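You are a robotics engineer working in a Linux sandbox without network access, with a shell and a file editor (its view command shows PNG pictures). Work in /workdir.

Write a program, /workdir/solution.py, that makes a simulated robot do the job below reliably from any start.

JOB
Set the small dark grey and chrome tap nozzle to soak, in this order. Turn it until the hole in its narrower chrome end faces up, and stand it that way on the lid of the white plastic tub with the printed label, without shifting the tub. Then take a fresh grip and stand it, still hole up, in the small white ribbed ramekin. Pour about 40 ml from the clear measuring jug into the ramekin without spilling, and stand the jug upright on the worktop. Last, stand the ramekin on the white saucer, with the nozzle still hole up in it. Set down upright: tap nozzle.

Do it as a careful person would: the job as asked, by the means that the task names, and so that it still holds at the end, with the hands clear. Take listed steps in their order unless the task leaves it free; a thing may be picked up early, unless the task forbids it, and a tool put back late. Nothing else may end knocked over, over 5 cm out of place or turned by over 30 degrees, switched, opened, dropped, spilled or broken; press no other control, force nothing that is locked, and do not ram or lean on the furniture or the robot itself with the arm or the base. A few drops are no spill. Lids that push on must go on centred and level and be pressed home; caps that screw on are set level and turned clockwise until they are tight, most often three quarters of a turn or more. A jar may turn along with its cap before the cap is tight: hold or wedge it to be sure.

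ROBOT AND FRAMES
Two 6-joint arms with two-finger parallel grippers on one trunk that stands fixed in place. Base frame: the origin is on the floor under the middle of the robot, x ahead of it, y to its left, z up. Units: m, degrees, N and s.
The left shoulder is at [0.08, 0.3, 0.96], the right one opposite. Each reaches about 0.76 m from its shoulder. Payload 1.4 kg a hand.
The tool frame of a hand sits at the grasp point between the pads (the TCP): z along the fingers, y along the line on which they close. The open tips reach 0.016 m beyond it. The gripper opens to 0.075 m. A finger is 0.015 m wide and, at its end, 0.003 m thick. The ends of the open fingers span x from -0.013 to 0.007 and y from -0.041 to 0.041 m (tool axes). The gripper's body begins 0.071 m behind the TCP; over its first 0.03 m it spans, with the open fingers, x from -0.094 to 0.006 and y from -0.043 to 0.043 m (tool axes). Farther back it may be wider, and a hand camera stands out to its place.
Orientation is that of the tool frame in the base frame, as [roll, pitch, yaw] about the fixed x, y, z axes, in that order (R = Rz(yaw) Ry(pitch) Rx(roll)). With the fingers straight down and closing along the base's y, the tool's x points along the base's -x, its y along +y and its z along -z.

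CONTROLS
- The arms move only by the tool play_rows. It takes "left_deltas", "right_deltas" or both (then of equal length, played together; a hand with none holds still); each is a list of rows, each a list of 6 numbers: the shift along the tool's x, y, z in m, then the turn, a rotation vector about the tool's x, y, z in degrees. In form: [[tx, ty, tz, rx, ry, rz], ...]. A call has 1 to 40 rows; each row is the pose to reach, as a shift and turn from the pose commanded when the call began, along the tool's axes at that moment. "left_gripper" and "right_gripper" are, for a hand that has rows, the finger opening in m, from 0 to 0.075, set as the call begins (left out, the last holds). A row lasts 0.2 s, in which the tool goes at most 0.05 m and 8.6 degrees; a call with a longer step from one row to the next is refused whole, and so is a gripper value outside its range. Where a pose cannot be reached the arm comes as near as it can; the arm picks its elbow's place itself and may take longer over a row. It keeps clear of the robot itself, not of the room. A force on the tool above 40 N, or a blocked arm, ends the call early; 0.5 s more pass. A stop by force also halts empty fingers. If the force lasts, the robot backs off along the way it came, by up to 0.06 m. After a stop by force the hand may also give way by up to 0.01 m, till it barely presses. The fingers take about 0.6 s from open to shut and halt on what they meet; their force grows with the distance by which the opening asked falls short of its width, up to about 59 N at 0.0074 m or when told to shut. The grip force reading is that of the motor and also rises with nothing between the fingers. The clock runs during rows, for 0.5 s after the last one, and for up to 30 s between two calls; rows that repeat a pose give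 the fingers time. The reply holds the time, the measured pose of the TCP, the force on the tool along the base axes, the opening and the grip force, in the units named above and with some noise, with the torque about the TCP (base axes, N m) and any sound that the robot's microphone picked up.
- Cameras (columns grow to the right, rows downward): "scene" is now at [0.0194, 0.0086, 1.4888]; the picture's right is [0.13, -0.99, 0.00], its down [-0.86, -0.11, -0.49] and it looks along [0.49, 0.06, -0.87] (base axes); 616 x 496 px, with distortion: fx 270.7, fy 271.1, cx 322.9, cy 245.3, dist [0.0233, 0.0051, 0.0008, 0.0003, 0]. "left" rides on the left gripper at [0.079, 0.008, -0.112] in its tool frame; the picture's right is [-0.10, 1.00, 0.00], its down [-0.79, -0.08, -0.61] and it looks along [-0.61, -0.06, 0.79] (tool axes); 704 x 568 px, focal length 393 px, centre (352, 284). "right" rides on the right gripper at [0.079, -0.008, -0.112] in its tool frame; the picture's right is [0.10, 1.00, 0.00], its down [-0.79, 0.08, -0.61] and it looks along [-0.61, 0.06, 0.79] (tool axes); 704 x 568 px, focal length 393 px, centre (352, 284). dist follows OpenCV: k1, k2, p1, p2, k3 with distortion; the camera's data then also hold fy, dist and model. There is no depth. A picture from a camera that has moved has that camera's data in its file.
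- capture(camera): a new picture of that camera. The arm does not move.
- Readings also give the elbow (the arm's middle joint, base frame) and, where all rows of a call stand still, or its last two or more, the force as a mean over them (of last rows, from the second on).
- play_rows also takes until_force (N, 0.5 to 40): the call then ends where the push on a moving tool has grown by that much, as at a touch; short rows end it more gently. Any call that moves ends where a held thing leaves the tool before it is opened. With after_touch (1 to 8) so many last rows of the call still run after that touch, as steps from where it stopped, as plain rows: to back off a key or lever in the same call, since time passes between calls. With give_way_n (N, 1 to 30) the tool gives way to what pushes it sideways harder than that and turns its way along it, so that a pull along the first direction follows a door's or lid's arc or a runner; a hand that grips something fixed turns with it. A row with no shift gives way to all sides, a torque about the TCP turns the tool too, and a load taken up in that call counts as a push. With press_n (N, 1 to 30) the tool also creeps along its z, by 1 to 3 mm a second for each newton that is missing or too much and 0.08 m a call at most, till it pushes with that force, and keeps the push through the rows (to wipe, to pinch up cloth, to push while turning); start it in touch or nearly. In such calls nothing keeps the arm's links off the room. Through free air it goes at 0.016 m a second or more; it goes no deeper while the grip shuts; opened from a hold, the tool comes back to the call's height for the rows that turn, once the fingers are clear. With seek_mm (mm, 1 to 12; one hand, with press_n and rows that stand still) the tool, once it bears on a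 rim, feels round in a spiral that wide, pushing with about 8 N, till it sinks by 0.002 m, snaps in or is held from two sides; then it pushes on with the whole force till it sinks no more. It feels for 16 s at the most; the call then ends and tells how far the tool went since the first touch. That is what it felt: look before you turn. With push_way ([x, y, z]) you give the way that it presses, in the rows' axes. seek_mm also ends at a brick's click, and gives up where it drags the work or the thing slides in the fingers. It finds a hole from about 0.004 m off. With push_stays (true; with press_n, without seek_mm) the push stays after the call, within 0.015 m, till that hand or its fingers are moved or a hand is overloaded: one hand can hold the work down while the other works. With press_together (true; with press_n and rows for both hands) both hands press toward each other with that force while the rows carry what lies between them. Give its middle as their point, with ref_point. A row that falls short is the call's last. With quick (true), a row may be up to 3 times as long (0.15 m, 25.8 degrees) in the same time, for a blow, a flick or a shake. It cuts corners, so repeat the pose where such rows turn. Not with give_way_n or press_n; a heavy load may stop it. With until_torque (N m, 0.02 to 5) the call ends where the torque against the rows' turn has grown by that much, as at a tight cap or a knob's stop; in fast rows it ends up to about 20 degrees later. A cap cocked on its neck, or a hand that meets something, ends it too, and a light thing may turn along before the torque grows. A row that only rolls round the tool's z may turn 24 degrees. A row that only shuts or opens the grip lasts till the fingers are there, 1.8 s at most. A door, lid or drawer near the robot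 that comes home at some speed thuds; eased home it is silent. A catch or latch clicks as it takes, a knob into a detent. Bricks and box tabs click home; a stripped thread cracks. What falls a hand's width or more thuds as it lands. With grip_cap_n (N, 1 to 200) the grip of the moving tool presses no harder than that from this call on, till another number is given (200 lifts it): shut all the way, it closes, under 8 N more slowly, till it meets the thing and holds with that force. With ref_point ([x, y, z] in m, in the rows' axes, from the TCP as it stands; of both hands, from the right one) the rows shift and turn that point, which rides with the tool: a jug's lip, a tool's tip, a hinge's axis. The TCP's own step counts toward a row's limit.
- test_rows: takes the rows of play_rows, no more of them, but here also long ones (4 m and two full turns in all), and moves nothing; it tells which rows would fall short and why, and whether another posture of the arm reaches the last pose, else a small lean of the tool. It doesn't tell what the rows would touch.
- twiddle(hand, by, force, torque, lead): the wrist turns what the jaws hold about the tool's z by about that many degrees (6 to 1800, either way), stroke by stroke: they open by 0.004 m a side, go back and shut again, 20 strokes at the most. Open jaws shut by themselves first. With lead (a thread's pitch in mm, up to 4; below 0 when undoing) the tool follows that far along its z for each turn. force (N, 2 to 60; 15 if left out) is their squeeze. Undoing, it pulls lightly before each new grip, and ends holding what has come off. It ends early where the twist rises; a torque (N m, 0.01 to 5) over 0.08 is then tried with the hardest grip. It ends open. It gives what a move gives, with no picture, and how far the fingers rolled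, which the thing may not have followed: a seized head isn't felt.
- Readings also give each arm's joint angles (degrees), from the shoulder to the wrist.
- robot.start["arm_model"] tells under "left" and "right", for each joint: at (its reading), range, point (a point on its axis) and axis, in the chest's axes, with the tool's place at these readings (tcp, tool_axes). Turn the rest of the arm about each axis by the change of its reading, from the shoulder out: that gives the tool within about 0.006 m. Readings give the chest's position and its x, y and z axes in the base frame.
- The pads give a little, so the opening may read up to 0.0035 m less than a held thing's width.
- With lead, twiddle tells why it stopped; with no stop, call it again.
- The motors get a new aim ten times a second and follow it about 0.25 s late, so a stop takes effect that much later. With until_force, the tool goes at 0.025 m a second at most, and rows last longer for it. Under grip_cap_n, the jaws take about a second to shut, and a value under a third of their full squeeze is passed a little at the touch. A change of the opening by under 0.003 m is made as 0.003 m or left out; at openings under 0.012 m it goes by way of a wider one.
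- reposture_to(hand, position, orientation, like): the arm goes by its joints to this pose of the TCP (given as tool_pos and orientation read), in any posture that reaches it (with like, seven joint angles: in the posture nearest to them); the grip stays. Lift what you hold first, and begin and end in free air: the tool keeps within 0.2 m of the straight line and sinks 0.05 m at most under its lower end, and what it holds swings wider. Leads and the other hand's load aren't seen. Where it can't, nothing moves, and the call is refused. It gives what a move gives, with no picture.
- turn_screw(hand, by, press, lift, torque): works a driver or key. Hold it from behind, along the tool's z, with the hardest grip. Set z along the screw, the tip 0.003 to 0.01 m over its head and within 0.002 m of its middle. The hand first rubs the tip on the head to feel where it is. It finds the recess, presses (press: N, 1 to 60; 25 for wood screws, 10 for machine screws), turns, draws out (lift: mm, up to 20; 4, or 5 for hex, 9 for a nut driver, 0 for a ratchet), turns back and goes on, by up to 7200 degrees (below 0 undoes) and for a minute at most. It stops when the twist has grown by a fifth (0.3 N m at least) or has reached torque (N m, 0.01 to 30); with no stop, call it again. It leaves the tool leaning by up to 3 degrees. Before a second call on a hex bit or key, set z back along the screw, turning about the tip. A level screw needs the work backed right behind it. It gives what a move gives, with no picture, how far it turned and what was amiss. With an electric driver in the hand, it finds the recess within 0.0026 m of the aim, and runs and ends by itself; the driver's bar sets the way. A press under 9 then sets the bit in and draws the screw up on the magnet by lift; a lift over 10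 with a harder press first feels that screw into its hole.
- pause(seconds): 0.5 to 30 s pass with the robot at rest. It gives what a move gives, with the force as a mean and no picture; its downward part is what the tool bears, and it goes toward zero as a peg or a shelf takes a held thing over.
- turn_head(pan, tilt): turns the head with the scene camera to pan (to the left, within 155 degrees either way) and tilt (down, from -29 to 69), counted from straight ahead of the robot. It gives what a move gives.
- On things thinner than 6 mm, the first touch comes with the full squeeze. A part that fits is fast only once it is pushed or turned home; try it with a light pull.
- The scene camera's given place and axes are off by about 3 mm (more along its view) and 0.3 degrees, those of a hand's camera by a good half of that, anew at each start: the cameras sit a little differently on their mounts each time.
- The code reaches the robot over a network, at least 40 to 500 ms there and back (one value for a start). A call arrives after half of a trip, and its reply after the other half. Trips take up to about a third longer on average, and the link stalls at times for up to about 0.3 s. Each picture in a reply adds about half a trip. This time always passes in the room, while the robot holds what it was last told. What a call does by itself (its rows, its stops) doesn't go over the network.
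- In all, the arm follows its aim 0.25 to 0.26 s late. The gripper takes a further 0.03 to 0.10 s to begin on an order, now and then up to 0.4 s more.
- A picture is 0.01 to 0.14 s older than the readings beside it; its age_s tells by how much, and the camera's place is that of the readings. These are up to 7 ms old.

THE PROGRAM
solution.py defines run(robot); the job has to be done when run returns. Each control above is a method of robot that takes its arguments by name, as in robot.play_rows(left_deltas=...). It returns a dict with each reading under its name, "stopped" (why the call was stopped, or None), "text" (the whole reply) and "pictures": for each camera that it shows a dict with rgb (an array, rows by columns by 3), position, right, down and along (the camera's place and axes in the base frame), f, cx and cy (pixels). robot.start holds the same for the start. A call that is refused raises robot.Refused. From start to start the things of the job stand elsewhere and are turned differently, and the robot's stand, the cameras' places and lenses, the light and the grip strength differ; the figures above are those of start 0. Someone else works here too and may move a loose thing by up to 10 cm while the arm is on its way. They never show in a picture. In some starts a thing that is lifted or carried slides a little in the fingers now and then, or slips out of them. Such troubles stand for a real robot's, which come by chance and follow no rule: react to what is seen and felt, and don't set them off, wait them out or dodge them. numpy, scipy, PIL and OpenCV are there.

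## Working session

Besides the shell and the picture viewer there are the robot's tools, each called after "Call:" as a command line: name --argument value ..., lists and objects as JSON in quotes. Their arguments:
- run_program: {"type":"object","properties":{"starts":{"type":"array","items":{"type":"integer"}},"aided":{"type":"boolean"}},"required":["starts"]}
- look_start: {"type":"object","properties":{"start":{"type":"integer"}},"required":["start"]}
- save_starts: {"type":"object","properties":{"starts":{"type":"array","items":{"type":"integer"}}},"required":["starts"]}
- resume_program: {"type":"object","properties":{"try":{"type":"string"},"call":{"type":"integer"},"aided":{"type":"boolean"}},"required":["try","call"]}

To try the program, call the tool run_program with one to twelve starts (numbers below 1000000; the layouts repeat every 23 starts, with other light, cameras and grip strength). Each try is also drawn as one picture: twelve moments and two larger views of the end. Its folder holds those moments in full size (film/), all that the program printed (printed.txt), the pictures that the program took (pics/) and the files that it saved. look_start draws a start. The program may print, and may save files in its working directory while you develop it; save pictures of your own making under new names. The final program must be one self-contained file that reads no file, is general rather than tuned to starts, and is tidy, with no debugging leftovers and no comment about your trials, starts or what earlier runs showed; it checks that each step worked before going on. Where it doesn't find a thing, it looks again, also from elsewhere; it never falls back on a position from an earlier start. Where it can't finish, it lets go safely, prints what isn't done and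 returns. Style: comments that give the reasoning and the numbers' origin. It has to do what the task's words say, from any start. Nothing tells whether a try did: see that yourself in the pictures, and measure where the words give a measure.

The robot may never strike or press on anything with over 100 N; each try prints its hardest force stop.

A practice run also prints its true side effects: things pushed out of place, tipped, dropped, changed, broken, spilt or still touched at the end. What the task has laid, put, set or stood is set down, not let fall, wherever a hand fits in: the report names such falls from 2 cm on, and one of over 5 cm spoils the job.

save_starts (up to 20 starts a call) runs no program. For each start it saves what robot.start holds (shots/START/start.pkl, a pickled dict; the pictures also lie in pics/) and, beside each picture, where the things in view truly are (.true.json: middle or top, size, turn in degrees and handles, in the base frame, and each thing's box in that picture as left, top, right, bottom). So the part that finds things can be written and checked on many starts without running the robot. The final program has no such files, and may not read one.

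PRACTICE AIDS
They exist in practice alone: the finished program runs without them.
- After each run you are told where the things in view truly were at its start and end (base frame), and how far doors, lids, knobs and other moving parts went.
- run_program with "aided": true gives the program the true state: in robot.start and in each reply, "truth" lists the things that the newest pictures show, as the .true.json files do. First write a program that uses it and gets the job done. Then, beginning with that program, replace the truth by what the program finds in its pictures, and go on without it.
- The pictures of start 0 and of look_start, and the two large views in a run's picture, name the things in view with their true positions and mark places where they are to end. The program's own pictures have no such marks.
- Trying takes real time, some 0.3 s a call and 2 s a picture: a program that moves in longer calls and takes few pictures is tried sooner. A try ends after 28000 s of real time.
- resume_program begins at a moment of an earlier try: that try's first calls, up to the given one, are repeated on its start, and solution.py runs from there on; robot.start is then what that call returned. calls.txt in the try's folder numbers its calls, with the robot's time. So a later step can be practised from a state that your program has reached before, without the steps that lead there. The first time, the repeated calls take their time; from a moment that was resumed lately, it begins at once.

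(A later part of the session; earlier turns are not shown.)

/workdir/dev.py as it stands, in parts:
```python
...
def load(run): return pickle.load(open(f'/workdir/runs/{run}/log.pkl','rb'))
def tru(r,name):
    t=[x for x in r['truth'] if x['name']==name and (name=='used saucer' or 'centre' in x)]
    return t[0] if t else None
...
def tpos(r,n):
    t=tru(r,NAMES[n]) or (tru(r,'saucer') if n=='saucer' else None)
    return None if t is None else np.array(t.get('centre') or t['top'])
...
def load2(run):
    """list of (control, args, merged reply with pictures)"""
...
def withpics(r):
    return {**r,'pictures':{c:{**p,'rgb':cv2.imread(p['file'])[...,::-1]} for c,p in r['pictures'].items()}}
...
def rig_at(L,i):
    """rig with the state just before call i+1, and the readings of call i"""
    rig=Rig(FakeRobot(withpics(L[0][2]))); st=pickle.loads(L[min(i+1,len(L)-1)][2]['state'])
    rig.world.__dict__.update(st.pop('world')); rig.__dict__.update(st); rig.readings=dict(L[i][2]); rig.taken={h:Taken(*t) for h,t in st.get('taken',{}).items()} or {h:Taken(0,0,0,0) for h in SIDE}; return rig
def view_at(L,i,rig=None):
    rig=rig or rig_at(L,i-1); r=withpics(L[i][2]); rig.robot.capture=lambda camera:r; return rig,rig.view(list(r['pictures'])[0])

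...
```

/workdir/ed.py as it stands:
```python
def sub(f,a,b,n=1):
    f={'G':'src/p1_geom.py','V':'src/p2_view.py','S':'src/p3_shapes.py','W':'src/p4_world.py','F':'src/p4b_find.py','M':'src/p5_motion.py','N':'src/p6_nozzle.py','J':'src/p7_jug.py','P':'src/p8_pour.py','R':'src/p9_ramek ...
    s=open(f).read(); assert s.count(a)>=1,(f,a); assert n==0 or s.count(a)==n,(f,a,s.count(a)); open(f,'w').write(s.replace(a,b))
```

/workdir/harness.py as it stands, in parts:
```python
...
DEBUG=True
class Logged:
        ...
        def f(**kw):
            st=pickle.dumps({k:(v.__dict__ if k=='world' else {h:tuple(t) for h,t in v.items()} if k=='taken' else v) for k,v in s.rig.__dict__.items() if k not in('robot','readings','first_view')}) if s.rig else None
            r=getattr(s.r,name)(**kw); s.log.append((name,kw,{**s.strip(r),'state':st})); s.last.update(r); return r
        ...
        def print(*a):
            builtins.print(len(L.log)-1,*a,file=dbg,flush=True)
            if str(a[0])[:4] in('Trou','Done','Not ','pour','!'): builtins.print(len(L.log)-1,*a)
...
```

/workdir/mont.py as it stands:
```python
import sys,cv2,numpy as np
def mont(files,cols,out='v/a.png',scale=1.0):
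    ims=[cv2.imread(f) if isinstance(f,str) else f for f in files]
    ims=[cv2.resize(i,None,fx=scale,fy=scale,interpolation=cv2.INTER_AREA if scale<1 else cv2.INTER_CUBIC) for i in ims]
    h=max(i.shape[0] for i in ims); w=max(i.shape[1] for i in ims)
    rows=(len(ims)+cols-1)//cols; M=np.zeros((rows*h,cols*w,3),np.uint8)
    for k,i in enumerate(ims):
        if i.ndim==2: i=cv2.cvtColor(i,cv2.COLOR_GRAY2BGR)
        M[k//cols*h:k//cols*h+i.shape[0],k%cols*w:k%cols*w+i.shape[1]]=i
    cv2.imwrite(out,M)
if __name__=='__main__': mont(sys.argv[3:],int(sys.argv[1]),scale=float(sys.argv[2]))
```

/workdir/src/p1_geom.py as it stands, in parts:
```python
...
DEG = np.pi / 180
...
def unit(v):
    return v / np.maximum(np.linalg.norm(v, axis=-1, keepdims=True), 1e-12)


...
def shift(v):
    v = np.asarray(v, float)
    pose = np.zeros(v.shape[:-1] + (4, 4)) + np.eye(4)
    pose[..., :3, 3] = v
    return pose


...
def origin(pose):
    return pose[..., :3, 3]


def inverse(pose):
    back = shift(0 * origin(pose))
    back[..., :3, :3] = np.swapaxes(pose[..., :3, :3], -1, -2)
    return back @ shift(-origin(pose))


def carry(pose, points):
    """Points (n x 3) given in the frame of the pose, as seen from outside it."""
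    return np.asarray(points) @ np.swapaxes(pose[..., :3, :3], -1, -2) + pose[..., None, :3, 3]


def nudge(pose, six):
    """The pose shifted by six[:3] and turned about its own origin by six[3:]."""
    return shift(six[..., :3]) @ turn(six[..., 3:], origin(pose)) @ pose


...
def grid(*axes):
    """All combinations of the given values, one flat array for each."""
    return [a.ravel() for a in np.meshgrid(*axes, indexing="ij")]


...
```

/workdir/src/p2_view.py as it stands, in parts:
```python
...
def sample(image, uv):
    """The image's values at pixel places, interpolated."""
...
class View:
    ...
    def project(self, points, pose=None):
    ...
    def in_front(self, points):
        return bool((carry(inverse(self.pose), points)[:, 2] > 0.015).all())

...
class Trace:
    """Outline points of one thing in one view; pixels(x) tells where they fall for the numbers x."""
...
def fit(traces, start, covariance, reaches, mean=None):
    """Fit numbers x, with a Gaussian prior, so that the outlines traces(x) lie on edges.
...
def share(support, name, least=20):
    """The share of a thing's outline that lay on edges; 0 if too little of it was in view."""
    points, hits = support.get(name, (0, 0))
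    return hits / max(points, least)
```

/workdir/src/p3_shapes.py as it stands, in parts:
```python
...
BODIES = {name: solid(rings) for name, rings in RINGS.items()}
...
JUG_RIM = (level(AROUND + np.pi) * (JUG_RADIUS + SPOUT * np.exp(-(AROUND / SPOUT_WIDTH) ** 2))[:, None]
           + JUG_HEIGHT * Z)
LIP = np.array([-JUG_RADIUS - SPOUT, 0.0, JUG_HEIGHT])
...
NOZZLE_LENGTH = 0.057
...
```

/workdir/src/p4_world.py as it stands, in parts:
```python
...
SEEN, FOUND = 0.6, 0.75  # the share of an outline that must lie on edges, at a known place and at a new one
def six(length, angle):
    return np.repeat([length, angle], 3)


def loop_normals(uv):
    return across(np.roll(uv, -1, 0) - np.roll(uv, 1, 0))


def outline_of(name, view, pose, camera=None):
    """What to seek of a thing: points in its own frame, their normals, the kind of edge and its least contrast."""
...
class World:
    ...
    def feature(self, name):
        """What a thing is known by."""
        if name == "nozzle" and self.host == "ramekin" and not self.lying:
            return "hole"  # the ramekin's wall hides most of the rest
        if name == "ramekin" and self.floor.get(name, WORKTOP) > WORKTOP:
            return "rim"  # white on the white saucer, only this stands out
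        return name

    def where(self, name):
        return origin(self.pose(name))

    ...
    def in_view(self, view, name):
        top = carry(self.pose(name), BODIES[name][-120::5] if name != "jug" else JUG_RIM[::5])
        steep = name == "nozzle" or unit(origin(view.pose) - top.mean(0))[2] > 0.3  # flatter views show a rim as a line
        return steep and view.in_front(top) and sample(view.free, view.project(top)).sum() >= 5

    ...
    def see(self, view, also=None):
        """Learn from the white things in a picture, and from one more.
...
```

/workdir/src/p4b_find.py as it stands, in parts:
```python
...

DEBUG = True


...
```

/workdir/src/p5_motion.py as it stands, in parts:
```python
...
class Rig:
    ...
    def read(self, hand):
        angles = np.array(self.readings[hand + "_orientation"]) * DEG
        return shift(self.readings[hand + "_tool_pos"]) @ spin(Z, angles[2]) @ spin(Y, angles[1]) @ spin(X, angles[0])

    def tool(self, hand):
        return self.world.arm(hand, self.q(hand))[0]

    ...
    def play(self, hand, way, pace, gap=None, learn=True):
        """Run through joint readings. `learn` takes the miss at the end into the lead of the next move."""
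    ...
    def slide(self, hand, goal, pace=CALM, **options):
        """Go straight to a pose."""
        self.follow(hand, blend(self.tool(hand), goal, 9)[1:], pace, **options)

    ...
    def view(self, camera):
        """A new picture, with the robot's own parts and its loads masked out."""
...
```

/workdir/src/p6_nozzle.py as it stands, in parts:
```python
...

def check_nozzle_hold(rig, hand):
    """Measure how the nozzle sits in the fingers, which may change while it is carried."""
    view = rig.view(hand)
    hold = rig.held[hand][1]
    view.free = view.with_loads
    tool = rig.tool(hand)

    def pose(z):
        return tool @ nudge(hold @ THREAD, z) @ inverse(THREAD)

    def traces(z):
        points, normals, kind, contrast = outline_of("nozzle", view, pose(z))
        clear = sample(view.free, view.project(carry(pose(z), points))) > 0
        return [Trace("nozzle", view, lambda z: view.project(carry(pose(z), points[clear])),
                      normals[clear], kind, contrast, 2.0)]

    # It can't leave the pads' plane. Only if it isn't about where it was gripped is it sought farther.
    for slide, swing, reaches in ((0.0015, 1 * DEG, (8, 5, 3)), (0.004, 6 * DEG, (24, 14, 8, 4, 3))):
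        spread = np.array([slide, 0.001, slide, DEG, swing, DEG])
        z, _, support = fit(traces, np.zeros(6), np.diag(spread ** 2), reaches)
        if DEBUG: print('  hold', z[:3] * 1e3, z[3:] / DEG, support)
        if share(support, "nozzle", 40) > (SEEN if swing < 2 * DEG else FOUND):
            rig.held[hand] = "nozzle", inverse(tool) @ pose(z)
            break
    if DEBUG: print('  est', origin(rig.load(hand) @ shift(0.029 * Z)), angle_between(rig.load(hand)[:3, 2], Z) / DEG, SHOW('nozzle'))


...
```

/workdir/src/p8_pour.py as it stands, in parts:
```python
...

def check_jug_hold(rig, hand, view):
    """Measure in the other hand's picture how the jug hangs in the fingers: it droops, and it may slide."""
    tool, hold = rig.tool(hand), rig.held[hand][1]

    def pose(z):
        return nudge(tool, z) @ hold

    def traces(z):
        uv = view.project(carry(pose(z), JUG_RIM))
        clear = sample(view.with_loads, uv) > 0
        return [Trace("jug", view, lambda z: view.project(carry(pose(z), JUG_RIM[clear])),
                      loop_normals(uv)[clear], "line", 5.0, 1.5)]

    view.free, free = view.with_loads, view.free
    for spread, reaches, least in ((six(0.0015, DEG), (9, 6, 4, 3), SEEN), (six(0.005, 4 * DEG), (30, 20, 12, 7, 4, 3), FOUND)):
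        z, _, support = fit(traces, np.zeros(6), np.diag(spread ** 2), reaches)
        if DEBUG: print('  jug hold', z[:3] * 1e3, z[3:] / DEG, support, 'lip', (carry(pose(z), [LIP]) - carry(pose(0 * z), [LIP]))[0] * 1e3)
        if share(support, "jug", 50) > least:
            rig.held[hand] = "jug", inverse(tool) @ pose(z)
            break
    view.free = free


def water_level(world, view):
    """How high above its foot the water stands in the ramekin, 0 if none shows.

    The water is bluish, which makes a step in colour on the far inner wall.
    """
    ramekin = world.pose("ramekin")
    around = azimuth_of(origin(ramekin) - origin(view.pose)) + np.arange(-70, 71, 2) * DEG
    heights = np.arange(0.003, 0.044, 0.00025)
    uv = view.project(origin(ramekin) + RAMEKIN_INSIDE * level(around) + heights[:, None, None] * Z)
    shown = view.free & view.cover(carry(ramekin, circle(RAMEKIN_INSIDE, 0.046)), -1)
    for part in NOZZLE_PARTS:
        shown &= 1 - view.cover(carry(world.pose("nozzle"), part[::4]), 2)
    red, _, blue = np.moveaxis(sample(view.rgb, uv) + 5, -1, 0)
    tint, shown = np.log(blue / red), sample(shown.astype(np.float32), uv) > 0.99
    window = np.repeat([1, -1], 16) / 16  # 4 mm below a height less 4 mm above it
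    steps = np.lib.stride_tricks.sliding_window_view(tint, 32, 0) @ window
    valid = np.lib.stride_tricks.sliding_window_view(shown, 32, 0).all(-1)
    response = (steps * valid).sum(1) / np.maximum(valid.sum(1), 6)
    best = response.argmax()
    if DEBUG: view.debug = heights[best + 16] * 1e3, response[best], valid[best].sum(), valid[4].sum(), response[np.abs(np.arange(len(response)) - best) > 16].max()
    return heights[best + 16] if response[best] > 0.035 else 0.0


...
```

View /workdir/v/a.png

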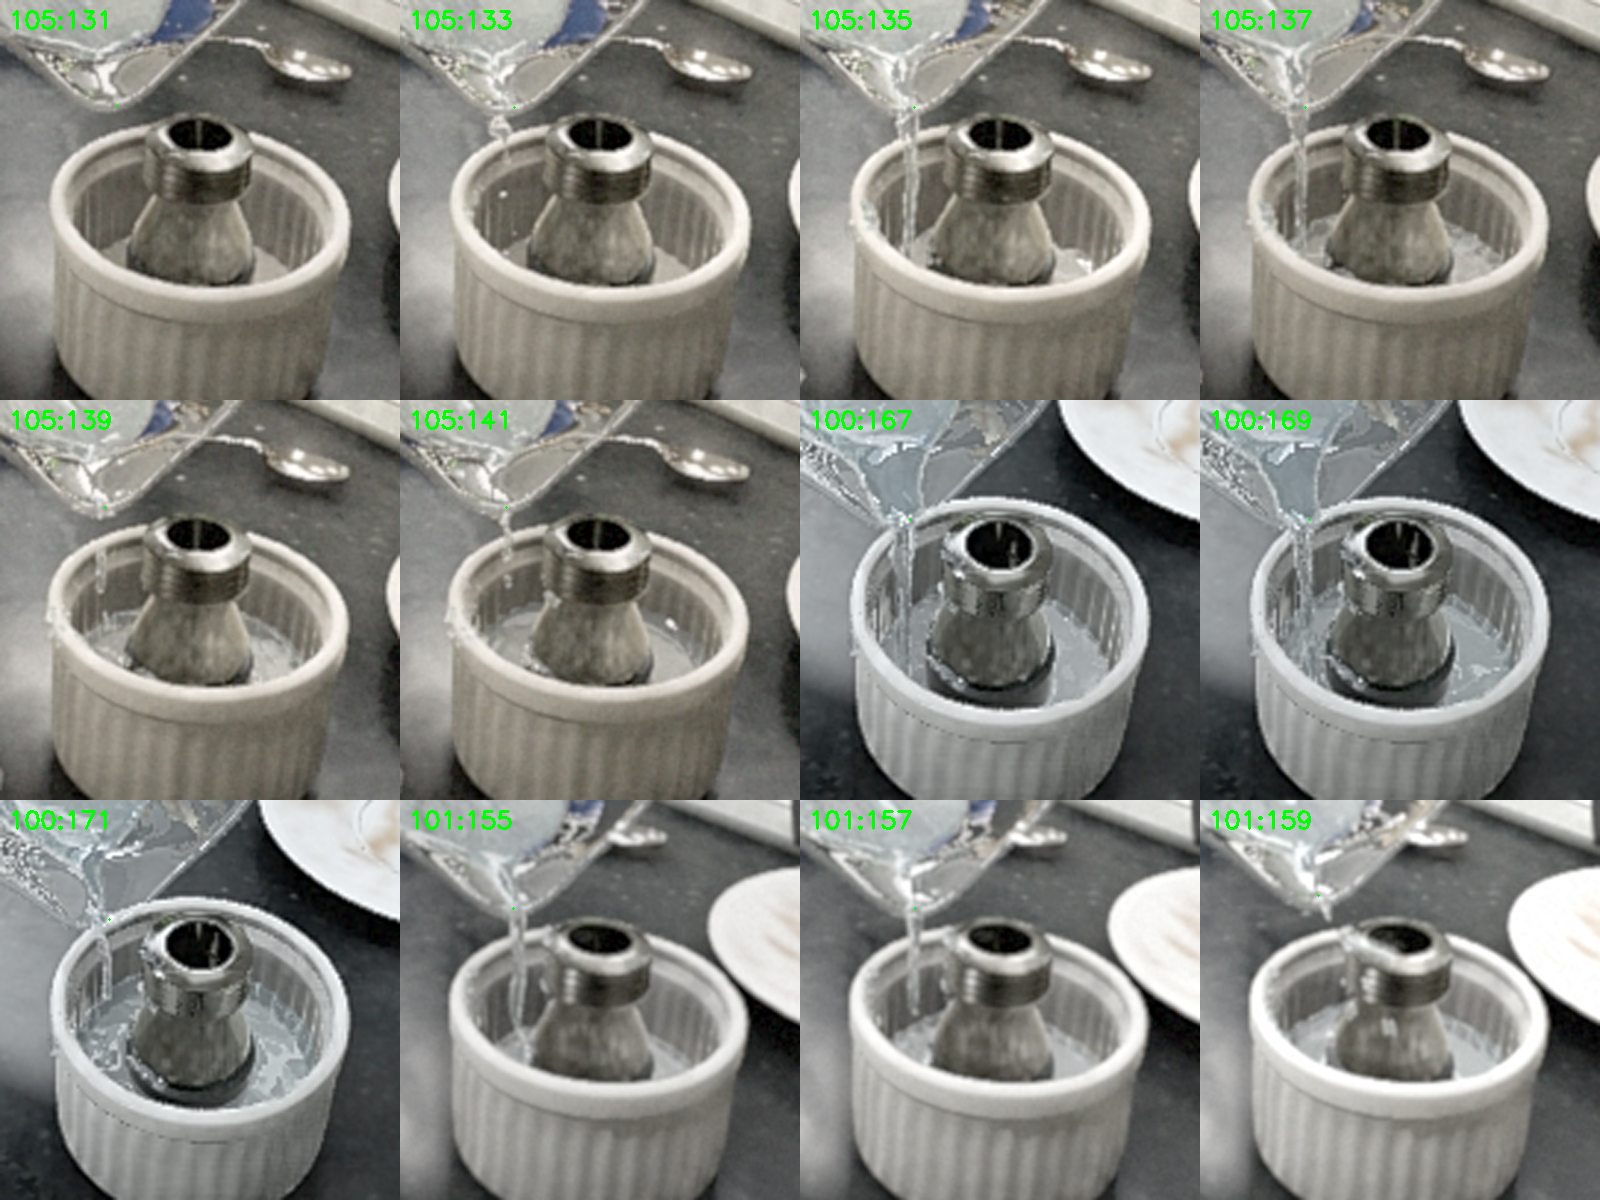

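```bash
cd /workdir && cat > t52.py <<'E'
from dev import *
for d in sorted(sum((glob.glob(f'runs/{r}*') for r in sys.argv[1:]),[])):
    L,_=load2(d[5:]); held=[(i,h) for i in range(1,len(L)) for h,v in pickle.loads(L[i][2]['state'])['held'].items() if v[0]=='ramekin']
    if not held: continue
    a,h=held[0]; b=held[-1][0]; t0,t1,t2=[tru(L[k][2],'ramekin') for k in (a-2,a-1,a)]; rig=rig_at(L,a-1); T=rig.tool(h)
    ax=np.array([unit(T[:3,2]*[1,1,0]),unit(T[:3,1]*[1,1,0]),Z]); mv=ax@(np.array(t2['centre'])-t0['centre'])*1e3
    e0=(rig.load(h)[:3,3]+.023*Z-t2['centre'])*1e3
    r2=rig_at(L,b-1); tb=tru(L[b][2],'ramekin'); te=tru(L[b+3][2],'ramekin'); s=tpos(L[0][2],'saucer'); s=s if s is not None else tpos(L[b+3][2],'saucer')
    print(d[5:],h,'way',np.sign((inverse(T)@rig.load(h))[1,3]),'pinch move(ahead,y,z)',mv.round(0),'yaw',round(t2['yaw']-t0['yaw']),'tilt',t2['tilt'],'| est-true at grip',e0.round(0),'at put',((r2.load(h)[:3,3]+.023*Z-tb['centre'])*1e3).round(0),'saucer est-true',((r2.world.where('saucer')-s)[:2]*1e3).round(0),'final',((te['centre']-s)[:2]*1e3).round(0),te['centre'][2],te['tilt'])
E
python3 t52.py 017 019; grep -h "confirm saucer\|^[0-9]* ramekin" runs/019*/dbg.txt | cut -c1-100; cat t42.py
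```

```text
017_start17 right way -1.0 pinch move(ahead,y,z) [-6. -3. 25.] yaw -4 tilt 2 | est-true at grip [  4.   4. -25.] at put [-1. -1. -1.] saucer est-true [-2. -2.] final [-1. -1.] 0.879 0
019_start100 right way -1.0 pinch move(ahead,y,z) [-6. -0. 26.] yaw -5 tilt 1 | est-true at grip [ -0.   1. -26.] at put [-2.  0. -0.] saucer est-true [-6. -0.] final [-3.  0.] 0.879 0
019_start101 left way -1.0 pinch move(ahead,y,z) [-5.  2. 25.] yaw -2 tilt 1 | est-true at grip [ 10.  -1. -25.] at put [ 7.  3. -1.] saucer est-true [8. 4.] final [1. 0.] 0.879 0
019_start102 right way -1.0 pinch move(ahead,y,z) [-4.  1. 22.] yaw -1 tilt 3 | est-true at grip [  1.   1. -22.] at put [2. 0. 3.] saucer est-true [-3.  0.] final [-2.  0.] 0.879 0
019_start103 right way -1.0 pinch move(ahead,y,z) [-5.  1. 24.] yaw -3 tilt 1 | est-true at grip [  1.   1. -24.] at put [ 1. -2.  2.] saucer est-true [-4. -1.] final [-1.  1.] 0.879 0
019_start104 right way -1.0 pinch move(ahead,y,z) [-5.  1. 20.] yaw -2 tilt 3 | est-true at grip [  3.  -0. -20.] at put [ 1. -4.  4.] saucer est-true [-4. -5.] final [-1.  2.] 0.879 0
019_start105 right way -1.0 pinch move(ahead,y,z) [-5.  1. 16.] yaw -1 tilt 2 | est-true at grip [  9.   2. -16.] at put [10. -4.  3.] saucer est-true [5. 0.] final [-3.  3.] 0.882 3
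192 ramekin right -1 p40 turn 0 take 1.00 put 1.00 short 0.0 cost 9 top 0.034 room 0.032 ease 15.9
192 ramekin right 1 p40 turn 0 take 1.00 put 1.00 short 0.0 cost 14 top 0.034 room 0.024 ease 28.2
183 ramekin left -1 p48 turn 15 take 1.00 put 1.00 short 0.0 cost 30 top 0.034 room 0.016 ease 16.8
183 ramekin left 1 p60 turn 24 take 0.46 put 0.77 short 0.0 cost 64 top 0.034 room 0.009 ease 12.5
183 ramekin right -1 p57 turn 0 take 1.00 put 0.83 short 0.004 cost 9 top 0.034 room 0.016 ease 14.2
183 ramekin right 1 p57 turn 0 take 1.00 put 0.80 short 0.0 cost 11 top 0.034 room 0.012 ease 12.4
188 ramekin right -1 p48 turn 0 take 1.00 put 1.00 short 0.0 cost 66 top 0.089 room 0.022 ease 15.7
188 ramekin right 1 p53 turn 12 take 1.00 put 1.00 short 0.0 cost 57 top 0.034 room 0.016 ease 12.2
184 ramekin right -1 p57 turn 0 take 1.00 put 1.00 short 0.0 cost 114 top 0.106 room 0.019 ease 15.1
184 ramekin right 1 p57 turn 0 take 1.00 put 1.00 short 0.0 cost 118 top 0.106 room 0.020 ease 15.3
187 ramekin right -1 p53 turn 0 take 1.00 put 1.00 short 0.0 cost 85 top 0.091 room 0.017 ease 16.5
187 ramekin right 1 p53 turn 0 take 1.00 put 1.00 short 0.0 cost 86 top 0.104 room 0.016 ease 16.5
162 ramekin left -1 p60 turn 0 take 0.46 put 0.17 short 0.008 cost 28 top 0.034 room 0.006 ease 6.4
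162 ramekin right -1 p60 turn 0 take 0.46 put 0.65 short 0.004 cost 10 top 0.034 room 0.020 ease 13.
162 ramekin right 1 p60 turn 0 take 0.46 put 0.47 short 0.0 cost 11 top 0.034 room 0.007 ease 13.3
175   confirm saucer right {} [0. 0.]
176   confirm saucer scene {'bowl': True} [-0.0163 -0.0144]
import numpy as np
rng=np.random.default_rng(0)
def sim(step0,cap,lag,extra):
    on=rng.uniform(58,69); k=rng.uniform(.04,.065); slope=rng.uniform(11,16); rtt=rng.uniform(.05,.6); cpu=rng.uniform(.2,.6); seen=rng.uniform(8,15)
    S=dict(t=0.,th=54.,V=0.)
    def adv(T,th=None,dur=.2,delay=.25):
        a=S['th']; n=int(T/.02)
        for i in range(n):
            if th is not None: S['th']=a+(th-a)*np.clip((i*.02-delay)/dur,0,1)
            S['V']+=k*max((S['th']-on)*slope-S['V'],0)**1.5*.02
        S['t']+=n*.02
    tilt=54;V=0;flow=0;t0=0;n=0
    while V+min(flow,cap)*lag<40-1:
        st=np.clip((40+extra-V-(flow/.05)**(2/3))/13,0,step0); adv(cpu+rtt/2)
        if st>.4: tilt+=st; adv(.9,tilt+rng.normal(0,.15),.4)
        else: adv(.5)
        t=S['t']; adv(max(rtt-.07,0)); m=S['V']+rng.normal(0,.8) if S['V']>seen else 0; adv(rtt+.07)
        flow=max(m-V,0)/(t-t0); t0=t; V=m; n+=1
    adv(cpu+rtt/2); adv(2,tilt-8,.8); return S['V'],n
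for a in [(1.2,4,1.2,3),(1.,4,1.2,3),(1.,3,1.2,3),(1.2,3,1.2,0),(1.,3,1.2,5),(1.2,3,1.2,5)]:
    r=np.array([sim(*a) for _ in range(400)]); print(a,np.percentile(r[:,0],[0,2,50,98,100]).round(1),r[:,1].mean().round(1))
```

```bash
cd /workdir && cat > t52.py <<'E'
from dev import *
for d in sorted(sum((glob.glob(f'runs/{r}*') for r in sys.argv[1:]),[])):
    L,_=load2(d[5:]); held=[(i,h) for i in range(1,len(L)) for h,v in pickle.loads(L[i][2]['state'])['held'].items() if v[0]=='ramekin']
    if not held: continue
    a,h=held[0]; b=held[-1][0]; s=tpos(L[0][2],'saucer'); s=s if s is not None else tpos(L[b+3][2],'saucer')
    cap=[i for i in range(a,b) if L[i][0]=='capture'][0]
    r0=rig_at(L,a-3); out=f"{d[5:]} pre {((r0.world.where('ramekin')-tru(L[a-3][2],'ramekin')['centre'])[:2]*1e3).round(0)} s{((r0.world.where('saucer')-s)[:2]*1e3).round(0)}"
    for nm,i in (('grip',a-1),('lift',a),('hover',cap-2),('seen',cap),('put',b-1)):
        r=rig_at(L,i); out+=f" {nm} {((origin(r.load(h)@shift(.023*Z))-tru(L[i][2],'ramekin')['centre'])*1e3).round(0)}"
    print(out,f"s{((r.world.where('saucer')-s)[:2]*1e3).round(0)}")
E
python3 t52.py 017 019
```

```text
017_start17 pre [-1. -0.] s[-2. -1.] grip [1. 1. 0.] lift [ 2. -0.  3.] hover [ 2. -0.  2.] seen [ 1. -2. -1.] put [-1. -0. -1.] s[-2. -2.]
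019_start100 pre [-6. -1.] s[-6. -0.] grip [-3. -1.  0.] lift [-3. -1.  2.] hover [-1. -2.  3.] seen [-3. -1. -0.] put [-4. -1.  1.] s[-6. -0.]
019_start101 pre [8. 4.] s[8. 4.] grip [7. 2. 0.] lift [7. 1. 2.] hover [10.  3.  5.] seen [ 8.  4. -0.] put [ 7.  3. -1.] s[8. 4.]
019_start102 pre [-3.  0.] s[-3.  0.] grip [-2. -1.  0.] lift [-1. -2.  4.] hover [ 0. -1.  4.] seen [-2. -1.  2.] put [-2. -1.  3.] s[-3.  0.]
019_start103 pre [-4. -1.] s[-4. -1.] grip [-2. -2.  0.] lift [-0. -2.  2.] hover [-1. -2.  5.] seen [-3. -2.  1.] put [-2. -3.  1.] s[-4. -1.]
019_start104 pre [-2. -2.] s[-4. -5.] grip [-0. -2.  0.] lift [ 1. -4.  6.] hover [-1. -4.  7.] seen [-4. -4.  3.] put [-3. -5.  4.] s[-4. -5.]
019_start105 pre [ 4. -0.] s[5. 0.] grip [ 5. -2.  0.] lift [ 6. -2.  4.] hover [ 9. -6.  5.] seen [ 9. -5.  5.] put [ 8. -5.  4.] s[5. 0.]
```

```bash
cd /workdir && python3 - <<'E'
from ed import sub
sub('J','''    # A finger is a wedge of 48 degrees. Where it crosses the rim, its middle is put on the wall.
    ahead = depth * (np.tan(pitch) - np.tan(48 * DEG - pitch)) / 2
''','''    # A finger is a wedge of 48 degrees. It bears 2 mm behind the middle of where it crosses the rim,
    # and that point is put on the wall.
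    ahead = depth * (np.tan(pitch) - np.tan(48 * DEG - pitch)) / 2 + 0.002
''')
sub('R','.min(-1) - 30 * short','.min(-1)\n    put = np.where(short > 0, np.minimum(put, 0.3 - 15 * short), put)')
sub('R',"Its well leaves the ramekin some play.","Only then may the ramekin stay a little\n    # short of its middle, where it rests on the edge of the well.")
sub('W','''    def in_view(self, view, name):
        top = carry(self.pose(name), BODIES[name][-120::5] if name != "jug" else JUG_RIM[::5])
        steep = name == "nozzle" or unit(origin(view.pose) - top.mean(0))[2] > 0.3  # flatter views show a rim as a line
        return steep and view.in_front(top) and sample(view.free, view.project(top)).sum() >= 5
''','''    def in_view(self, view, name):
        top = carry(self.pose(name), BODIES[name][-120::5] if name != "jug" else JUG_RIM[::5])
        sight = origin(view.pose) - top.mean(0)
        # A flat view shows a rim as a mere line, which will do only for a solid thing close by.
        telling = unit(sight)[2] > 0.3 or name == "nozzle" or name != "jug" and np.linalg.norm(sight) < 0.2
        return telling and view.in_front(top) and sample(view.free, view.project(top)).sum() >= 5
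''')
sub('W','''            within = max(1.3, 0.0008 * view.focal[0] / far[name])  # the shapes are good to 0.8 mm
''','''            # The shapes are good to 0.8 mm, but the ramekin may stand 3 degrees aslant in the saucer's well.
            within = max(1.3, (0.002 if self.feature(name) == "rim" else 0.0008) * view.focal[0] / far[name])
''')
sub('N','''    def traces(z):
        points, normals, kind, contrast = outline_of("nozzle", view, pose(z))
        clear = sample(view.free, view.project(carry(pose(z), points))) > 0
        return [Trace("nozzle", view, lambda z: view.project(carry(pose(z), points[clear])),
                      normals[clear], kind, contrast, 2.0)]
''','''    def trace(feature, z):
        points, normals, kind, contrast = outline_of(feature, view, pose(z))
        clear = sample(view.free, view.project(carry(pose(z), points))) > 0
        return Trace("nozzle", view, lambda z: view.project(carry(pose(z), points[clear])),
                     normals[clear], kind, contrast, 2.0)

    def traces(z):
        from_above = carry(inverse(pose(z)), [origin(view.pose)])[0, 2] > NOZZLE_LENGTH + 0.04
        return [trace(feature, z) for feature in ["nozzle"] + ["hole"] * from_above]
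''')
E
cat > t53.py <<'E'
from dev import *
import re
SHOW=lambda *a:''
for d in sorted(glob.glob('runs/019*'))+['runs/017_start17']:
    import os
    L,_=load2(d[5:]); txt=open(d+('/dbg.txt' if '019' in d else '/printed.txt')).read(); print(d)
    for i in sorted({int(x) for x in re.findall(r'^(\d+)   hold',txt,re.M)})[:1]:
        rig=rig_at(L,i-1); r=withpics(L[i][2]); rig.robot.capture=lambda camera:r; rig.swaying=False; DEBUG=True; check_nozzle_hold(rig,'right'); print('   truth',tru(L[i][2],'tap nozzle')['tilt'])
    held=[(i,h) for i in range(1,len(L)) for h,v in pickle.loads(L[i][2]['state'])['held'].items() if v[0]=='ramekin']; a,h=held[0]; b=held[-1][0]
    caps=[i for i in range(len(L)) if L[i][0]=='capture' and L[i][1]['camera']!='scene']
    for i,n in (([c for c in caps if c<a][-1],'ramekin'),([c for c in caps if c>a][0],'saucer'),([c for c in caps if c>b][0],'nozzle')):
        rig,v=view_at(L,i); W=rig.world; T0=rig.tool(h); p0=W.where(n); s=W.see(v,n); print('  ',i,n,s,((origin(rig.tool(h))-origin(T0)-W.where(n)+p0)*1e3).round(1))
E
sed -i 's/rig.readings=dict(L\[i\]\[2\]);/rig.readings=dict(L[i][2]); rig.swaying=False;/' dev.py; python3 t53.py
cat > t42.py <<'E'
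import numpy as np
rng=np.random.default_rng(0)
def sim(step0,gain,extra,goal):
    on=rng.uniform(60,70); k=rng.uniform(.035,.075); slope=rng.uniform(12,18); rtt=rng.uniform(.05,.65); cpu=rng.uniform(.2,.6); seen=rng.uniform(5,14)
    S=dict(t=0.,th=56.,V=0.)
    def adv(T,th=None,dur=.2,delay=.25):
        a=S['th']; n=int(T/.02)
        for i in range(n):
            if th is not None: S['th']=a+(th-a)*np.clip((i*.02-delay)/dur,0,1)
            S['V']+=k*max((S['th']-on)*slope-S['V'],0)**1.5*.02
        S['t']+=n*.02
    tilt=56;V=0;rise=0;t0=0;n=0;flow=0
    while V+gain*rise<goal:
        st=np.clip((40+extra-V-(flow/.05)**(2/3))/15,0,step0); adv(cpu+rtt/2)
        if st>.3: tilt+=st; adv(.7,tilt+rng.normal(0,.2),.2)
        else: adv(.5)
        t=S['t']; adv(max(rtt-.07,0)); m=S['V']+rng.normal(0,1.5) if S['V']>seen else 0; adv(rtt+.07)
        rise=max(m-V,0)*(1 if V else .6); flow=rise/(t-t0); t0=t; V=m; n+=1
    adv(cpu+rtt/2); adv(2,tilt-8,.8); return S['V'],n
for a in [(1.2,.9,5,40),(.7,.9,5,40),(.7,1.1,5,40),(.7,.9,0,39),(.5,1,5,40),(.5,1,0,39),(.6,1,3,39)]:
    r=np.array([sim(*a) for _ in range(400)]); print(a,np.percentile(r[:,0],[0,2,16,50,84,98,100]).round(1),r[:,1].mean().round(1))
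E
python3 t42.py
```

```text
runs/019_start100
(1.2, 0.9, 5, 40) [30.3 32.9 35.8 38.7 41.3 45.5 48.6] 12.1
(0.7, 0.9, 5, 40) [29.6 33.3 36.4 39.  41.5 45.2 50.2] 20.2
(0.7, 1.1, 5, 40) [27.3 29.9 34.7 38.  41.4 44.3 47.6] 19.6
(0.7, 0.9, 0, 39) [27.3 32.3 35.3 37.9 40.3 43.3 47.5] 20.6
(0.5, 1, 5, 40) [31.1 33.2 36.5 39.2 41.8 44.6 46.5] 26.4
(0.5, 1, 0, 39) [26.6 31.4 34.4 37.4 39.7 41.9 44.5] 27.6
(0.6, 1, 3, 39) [28.6 30.7 35.3 37.6 40.6 43.1 45.8] 22.7Traceback (most recent call last):
  File "/workdir/t53.py", line 8, in <module>
    rig=rig_at(L,i-1); r=withpics(L[i][2]); rig.robot.capture=lambda camera:r; rig.swaying=False; DEBUG=True; check_nozzle_hold(rig,'right'); print('   truth',tru(L[i][2],'tap nozzle')['tilt'])
                                                                                                              ~~~~~~~~~~~~~~~~~^^^^^^^^^^^^^
  File "/workdir/src/p6_nozzle.py", line 229, in check_nozzle_hold
    z, _, support = fit(traces, np.zeros(6), np.diag(spread ** 2), reaches)
                    ~~~^^^^^^^^^^^^^^^^^^^^^^^^^^^^^^^^^^^^^^^^^^^^^^^^^^^^
  File "/workdir/src/p2_view.py", line 127, in fit
    parts = [t for t in traces(x) if len(t.normals)]
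                        ~~~~~~^^^
  File "/workdir/src/p6_nozzle.py", line 224, in traces
    return [trace(feature, z) for feature in ["nozzle"] + ["hole"] * from_above]
                                                          ~~~~~~~~~^~~~~~~~~~~~
TypeError: can't multiply sequence by non-int of type 'numpy.bool'
```

```bash
cd /workdir && python3 - <<'E'
from ed import sub
sub('N','''        return [trace(feature, z) for feature in ["nozzle"] + ["hole"] * from_above]
''','''        return [trace(feature, z) for feature in (("nozzle", "hole") if from_above else ("nozzle",))]
''')
E
python3 t53.py
cat > t42.py <<'E'
import numpy as np
rng=np.random.default_rng(0)
def sim(step0,gain,extra,goal,low):
    on=rng.uniform(60,70); k=rng.uniform(.035,.075); slope=rng.uniform(12,18); rtt=rng.uniform(.05,.65); cpu=rng.uniform(.2,.6); seen=rng.uniform(5,14)
    S=dict(t=0.,th=56.,V=0.)
    def adv(T,th=None,dur=.2,delay=.25):
        a=S['th']; n=int(T/.02)
        for i in range(n):
            if th is not None: S['th']=a+(th-a)*np.clip((i*.02-delay)/dur,0,1)
            S['V']+=k*max((S['th']-on)*slope-S['V'],0)**1.5*.02
        S['t']+=n*.02
    tilt=56;V=0;t0=0;n=0;flow=0;tops=-1
    while V<low:
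      tops+=1; rise=0; first=True
      while V+gain*rise<goal:
        st=np.clip((40+extra-V-(flow/.05)**(2/3))/15,0,step0); adv(cpu+rtt/2)
        if st>.3: tilt+=st
        if st>.3 or first: adv(.7+.4*first,tilt+rng.normal(0,.2),.2+.4*first)
        else: adv(.5)
        first=False
        t=S['t']; adv(max(rtt-.07,0)); m=S['V']+rng.normal(0,1.5) if S['V']>seen else 0; adv(rtt+.07)
        rise=max(m-V,0)*(1 if V else .6); flow=rise/(t-t0); t0=t; V=m; n+=1
      adv(cpu+rtt/2); adv(2,tilt-6,.6); V=S['V']+rng.normal(0,.7); t0=S['t']
    return S['V'],n,tops
for a in [(.9,.9,5,40,0.1),(.9,.9,5,40,35),(.9,.9,5,39,35),(.9,.9,3,39,34),(1.2,.9,3,39,34),(.9,1,5,39,34)]:
    r=np.array([sim(*a) for _ in range(400)]); print(a,np.percentile(r[:,0],[0,2,16,50,84,98,100]).round(1),r[:,1:].mean(0).round(2))
E
python3 t42.py
```

```text
runs/019_start100
  hold [-0.2925  0.0215  0.6065] [0.0179 1.1736 0.046 ] {'nozzle': (88, 33)}
  hold [-8.7724 -0.0195  1.6816] [0.4341 0.132  1.1926] {'nozzle': (89, 48)}
  est [ 0.4244 -0.1362  1.0236] 0.5882573301648995 
   truth 2
   195 ramekin {'saucer': True, 'ramekin': True} [-0.8  0.3  0.4]
   205 saucer {'saucer': True} [-2.5  1.4 -4.2]
   216 nozzle {'saucer': True, 'nozzle': True, 'ramekin': True} [ 1.7 -1.5  1. ]
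runs/019_start101
  hold [-1.9746 -0.0301 -2.9283] [0.4882 0.2476 1.3172] {'nozzle': (87, 72)}
  est [ 0.478  -0.1047  1.0216] 0.9243714738775732 
   truth 2
   193 ramekin {'saucer': True, 'ramekin': True} [-1.2 -0.5  0.1]
   201 saucer {'saucer': True} [-1.5  0.5 -5. ]
   214 nozzle {'saucer': True, 'nozzle': True, 'ramekin': True} [3.7 2.4 0. ]
runs/019_start102
  hold [-2.5598 -0.2535 -2.0951] [0.3303 0.2849 0.8881] {'nozzle': (86, 69)}
  est [ 0.4206 -0.0481  1.0222] 1.1422738647449489 
   truth 1
   191 ramekin {'ramekin': True} [-1.4  1.  -0.3]
   202 saucer {'saucer': True} [-1.8 -0.2 -1.6]
   212 nozzle {'saucer': True, 'nozzle': False, 'ramekin': True} [-0.2  1.7  1.8]
runs/019_start103
  hold [-1.5785 -0.105  -2.074 ] [0.0383 0.1148 0.0902] {'nozzle': (82, 70)}
  est [ 0.5328 -0.0396  1.0214] 0.710944436538689 
   truth 1
   187 ramekin {'ramekin': True} [-0.2  1.3  0.5]
   198 saucer {'saucer': True} [-2.   0.3 -3.8]
   210 nozzle {'saucer': True, 'nozzle': True, 'ramekin': True} [0.5 1.5 1.8]
runs/019_start104
  hold [ 0.319  -0.1716 -0.5752] [-0.2213  0.4657 -0.5981] {'nozzle': (87, 64)}
  est [ 0.4954 -0.0643  1.0229] 0.8989014171193312 
   truth 1
   190 ramekin {'ramekin': True} [-0.9  1.   0.1]
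   200 saucer {'saucer': True} [-2.8  0.  -4.2]
   211 nozzle {'saucer': True, 'tub': True, 'nozzle': True, 'ramekin': True} [-1.2 -3.9  1.8]
runs/019_start105
  hold [-0.3277 -0.2274  0.3776] [-0.0588  0.4623 -0.1503] {'nozzle': (86, 71)}
  est [ 0.4974 -0.1194  1.0222] 0.5442383767918668 
   truth 1
   165 ramekin {'ramekin': True} [-1.2 -0.7 -1.2]
   175 saucer {'saucer': True} [-3.8  3.7 -3.3]
   188 nozzle {'saucer': True, 'nozzle': False, 'ramekin': True} [-2.8  2.   0.2]
runs/017_start17
  hold [-0.3488 -0.3031  0.3069] [0.3797 0.2329 0.8063] {'nozzle': (88, 66)}
  est [ 0.5317 -0.1331  1.0191] 0.6509581402077834 
   truth 1
   167 ramekin {'ramekin': True} [-1.2 -1.9 -0.5]
   176 saucer {'saucer': True} [-3.7  4.6 -6. ]
   190 nozzle {'saucer': False, 'ramekin': False} [0. 0. 0.]
(0.9, 0.9, 5, 40, 0.1) [30.3 32.4 35.6 38.5 41.7 45.5 48.2] [15.87  0.  ]
(0.9, 0.9, 5, 40, 35) [34.3 35.4 37.2 39.5 42.4 46.  50.7] [16.39  0.12]
(0.9, 0.9, 5, 39, 35) [33.8 35.  36.5 39.1 42.1 45.7 49.3] [15.76  0.2 ]
(0.9, 0.9, 3, 39, 34) [33.3 34.5 36.1 38.5 41.6 44.2 50.5] [15.94  0.13]
(1.2, 0.9, 3, 39, 34) [33.5 34.1 35.8 38.4 41.3 44.8 50.3] [12.33  0.13]
(0.9, 1, 5, 39, 34) [32.5 33.9 35.6 38.  41.3 45.7 47.9] [15.73  0.2 ]
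```

```bash
cd /workdir && python3 - <<'E'
from ed import sub
s=open('src/p6_nozzle.py').read()
a=s.index("    # It can't leave the pads' plane."); b=s.index("    if DEBUG: print('  est'")
s=s[:a]+'''    z = fit_hold(traces, "nozzle", 0.004, 7 * DEG)
    if z is not None:
        rig.held[hand] = "nozzle", inverse(tool) @ pose(z)
'''+s[b:]
s=s.replace('''def check_nozzle_hold(rig, hand):''','''def check_nozzle_hold(rig, hand):''')
open('src/p6_nozzle.py','w').write(s)
sub('F','''DEBUG = True
''','''def fit_hold(traces, name, slide, swing):
    """The nudge, in tool axes, that puts a held thing's outline on edges; None if there is none.

    The thing can only slide and swing in the pads' plane. That is tried, in the given steps, if it
    isn't about where it was.
    """
    def fitted(start):
        z, _, support = fit(traces, start, np.diag(six(0.002, 1.2 * DEG) ** 2), (9, 6, 4, 3))
        return share(support, name, 50), z

    fits, z = fitted(np.zeros(6))
    if DEBUG: print('  hold', name, z[:3] * 1e3, z[3:] / DEG, round(fits, 2))
    if fits > SEEN:
        return z
    steps = np.arange(-2, 3)
    starts = np.stack(grid(steps * slide, [0], steps * slide, [0], steps[1:-1] * swing, [0]), -1)
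    fits, z = max(map(fitted, starts), key=lambda result: result[0])
    if DEBUG: print('  hold wide', z[:3] * 1e3, z[3:] / DEG, round(fits, 2))
    return z if fits > SEEN + 0.05 else None


DEBUG = True
''')
s=open('src/p8_pour.py').read()
a=s.index("def check_jug_hold"); b=s.index("def water_level")
s=s[:a]+'''def check_jug_hold(rig, hand, view, least=0.0):
    """Measure in the other hand's picture how the jug hangs in the fingers: it droops, and it may slide.

    The new hold is taken only if it moves the lip by more than `least`; tells whether it was.
    """
    tool, hold = rig.tool(hand), rig.held[hand][1]
    view = copy(view)
    view.free = view.with_loads

    def pose(z):
        return tool @ nudge(np.eye(4), z) @ hold

    def traces(z):
        uv = view.project(carry(pose(z), JUG_RIM))
        clear = sample(view.free, uv) > 0
        return [Trace("jug", view, lambda z: view.project(carry(pose(z), JUG_RIM[clear])),
                      loop_normals(uv)[clear], "line", 5.0, 1.5)]

    z = fit_hold(traces, "jug", 0.005, 4 * DEG)
    if z is None or np.linalg.norm(carry(pose(z), [LIP]) - carry(pose(0 * z), [LIP])) <= least:
        return False
    rig.held[hand] = "jug", inverse(tool) @ pose(z)
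    return True


'''+s[b:]
open('src/p8_pour.py','w').write(s)
E
python3 t53.py | grep -v "^   [0-9]" | head -8
cat > t54.py <<'E'
from dev import *
import re,io,contextlib
for d in sorted(glob.glob('runs/019*')):
    L,_=load2(d[5:]); txt=open(d+'/dbg.txt').read(); a=int(re.search(r'^(\d+)   jug hold',txt,re.M)[1]); b=int(re.search(r'^(\d+) +end',txt,re.M)[1]); out=[]
    caps=[i for i in range(a,b+4) if L[i][0]=='capture']
    for i in caps[:1]+caps[1:-4:3]+caps[-4:]:
        rig,v=view_at(L,i); rig.world.see(v,'nozzle'); p=carry(rig.load('left'),[LIP]); t0=time.time(); f=io.StringIO()
        with contextlib.redirect_stdout(f): ok=check_jug_hold(rig,'left',v)
        out.append(f"{f.getvalue().split()[-1]}{'W' if 'wide' in f.getvalue() else ''}:{np.linalg.norm(carry(rig.load('left'),[LIP])-p)*1e3:.0f}mm/{time.time()-t0:.1f}s")
    print(d[-3:],' '.join(out))
E
python3 t54.py
```

```text
runs/019_start100
  hold nozzle [-5.2189 -0.0851  1.8924] [-0.1477  3.8885 -0.4309] 0.66
  est [ 0.4253 -0.137   1.0181] 3.342824208958129 
   truth 2
runs/019_start101
  hold nozzle [-1.7    -0.017  -3.3368] [0.526  0.4156 1.4458] 0.77
  est [ 0.4779 -0.1045  1.022 ] 1.0488338189815651 
   truth 2
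100 0.78:5mm/0.0s 0.68:1mm/0.0s 0.69:0mm/0.0s 0.63:1mm/0.0s 0.71:3mm/0.0s 0.69:3mm/0.0s 0.68W:8mm/0.9s 0.69:3mm/0.0s 0.69:3mm/0.0s 0.7:3mm/0.0s 0.6:7mm/0.0s
101 0.77:8mm/0.0s 0.82:1mm/0.0s 0.76:1mm/0.0s 0.7:1mm/0.0s 0.61:3mm/0.0s 0.62W:0mm/0.8s 0.67W:6mm/0.8s 0.66W:2mm/0.8s 0.66W:4mm/0.8s 0.64:6mm/0.0s 0.95W:15mm/0.8s
102 0.82:5mm/0.0s 0.84:0mm/0.0s 0.79:0mm/0.0s 0.69:1mm/0.0s 0.8:3mm/0.0s 0.79:2mm/0.0s 0.71:2mm/0.0s 0.65:7mm/0.0s 0.64:7mm/0.0s 0.64:6mm/0.0s 0.68W:5mm/0.8s 0.77:1mm/0.0s
103 0.63:6mm/0.0s 0.65:1mm/0.0s 0.67:3mm/0.0s 0.63:2mm/0.0s 0.66:3mm/0.0s 0.65:2mm/0.0s 0.62W:0mm/0.8s 0.72:2mm/0.0s 0.69:2mm/0.0s 0.72:2mm/0.0s 0.73W:3mm/0.8s
104 0.65:4mm/0.0s 0.73:3mm/0.0s 0.71:4mm/0.0s 0.83:3mm/0.0s 0.91:3mm/0.0s 0.83:3mm/0.0s 0.84:3mm/0.0s 0.73:2mm/0.0s 0.72:2mm/0.0s 0.73:2mm/0.0s 0.62:4mm/0.0s
105 0.79:10mm/0.0s 0.81:1mm/0.0s 0.81:1mm/0.0s 0.7:1mm/0.0s 0.66:1mm/0.0s 0.67:2mm/0.0s 0.62:1mm/0.0s 0.69:1mm/0.0s 0.67:1mm/0.0s 0.67:1mm/0.0s 0.71:2mm/0.0s
```

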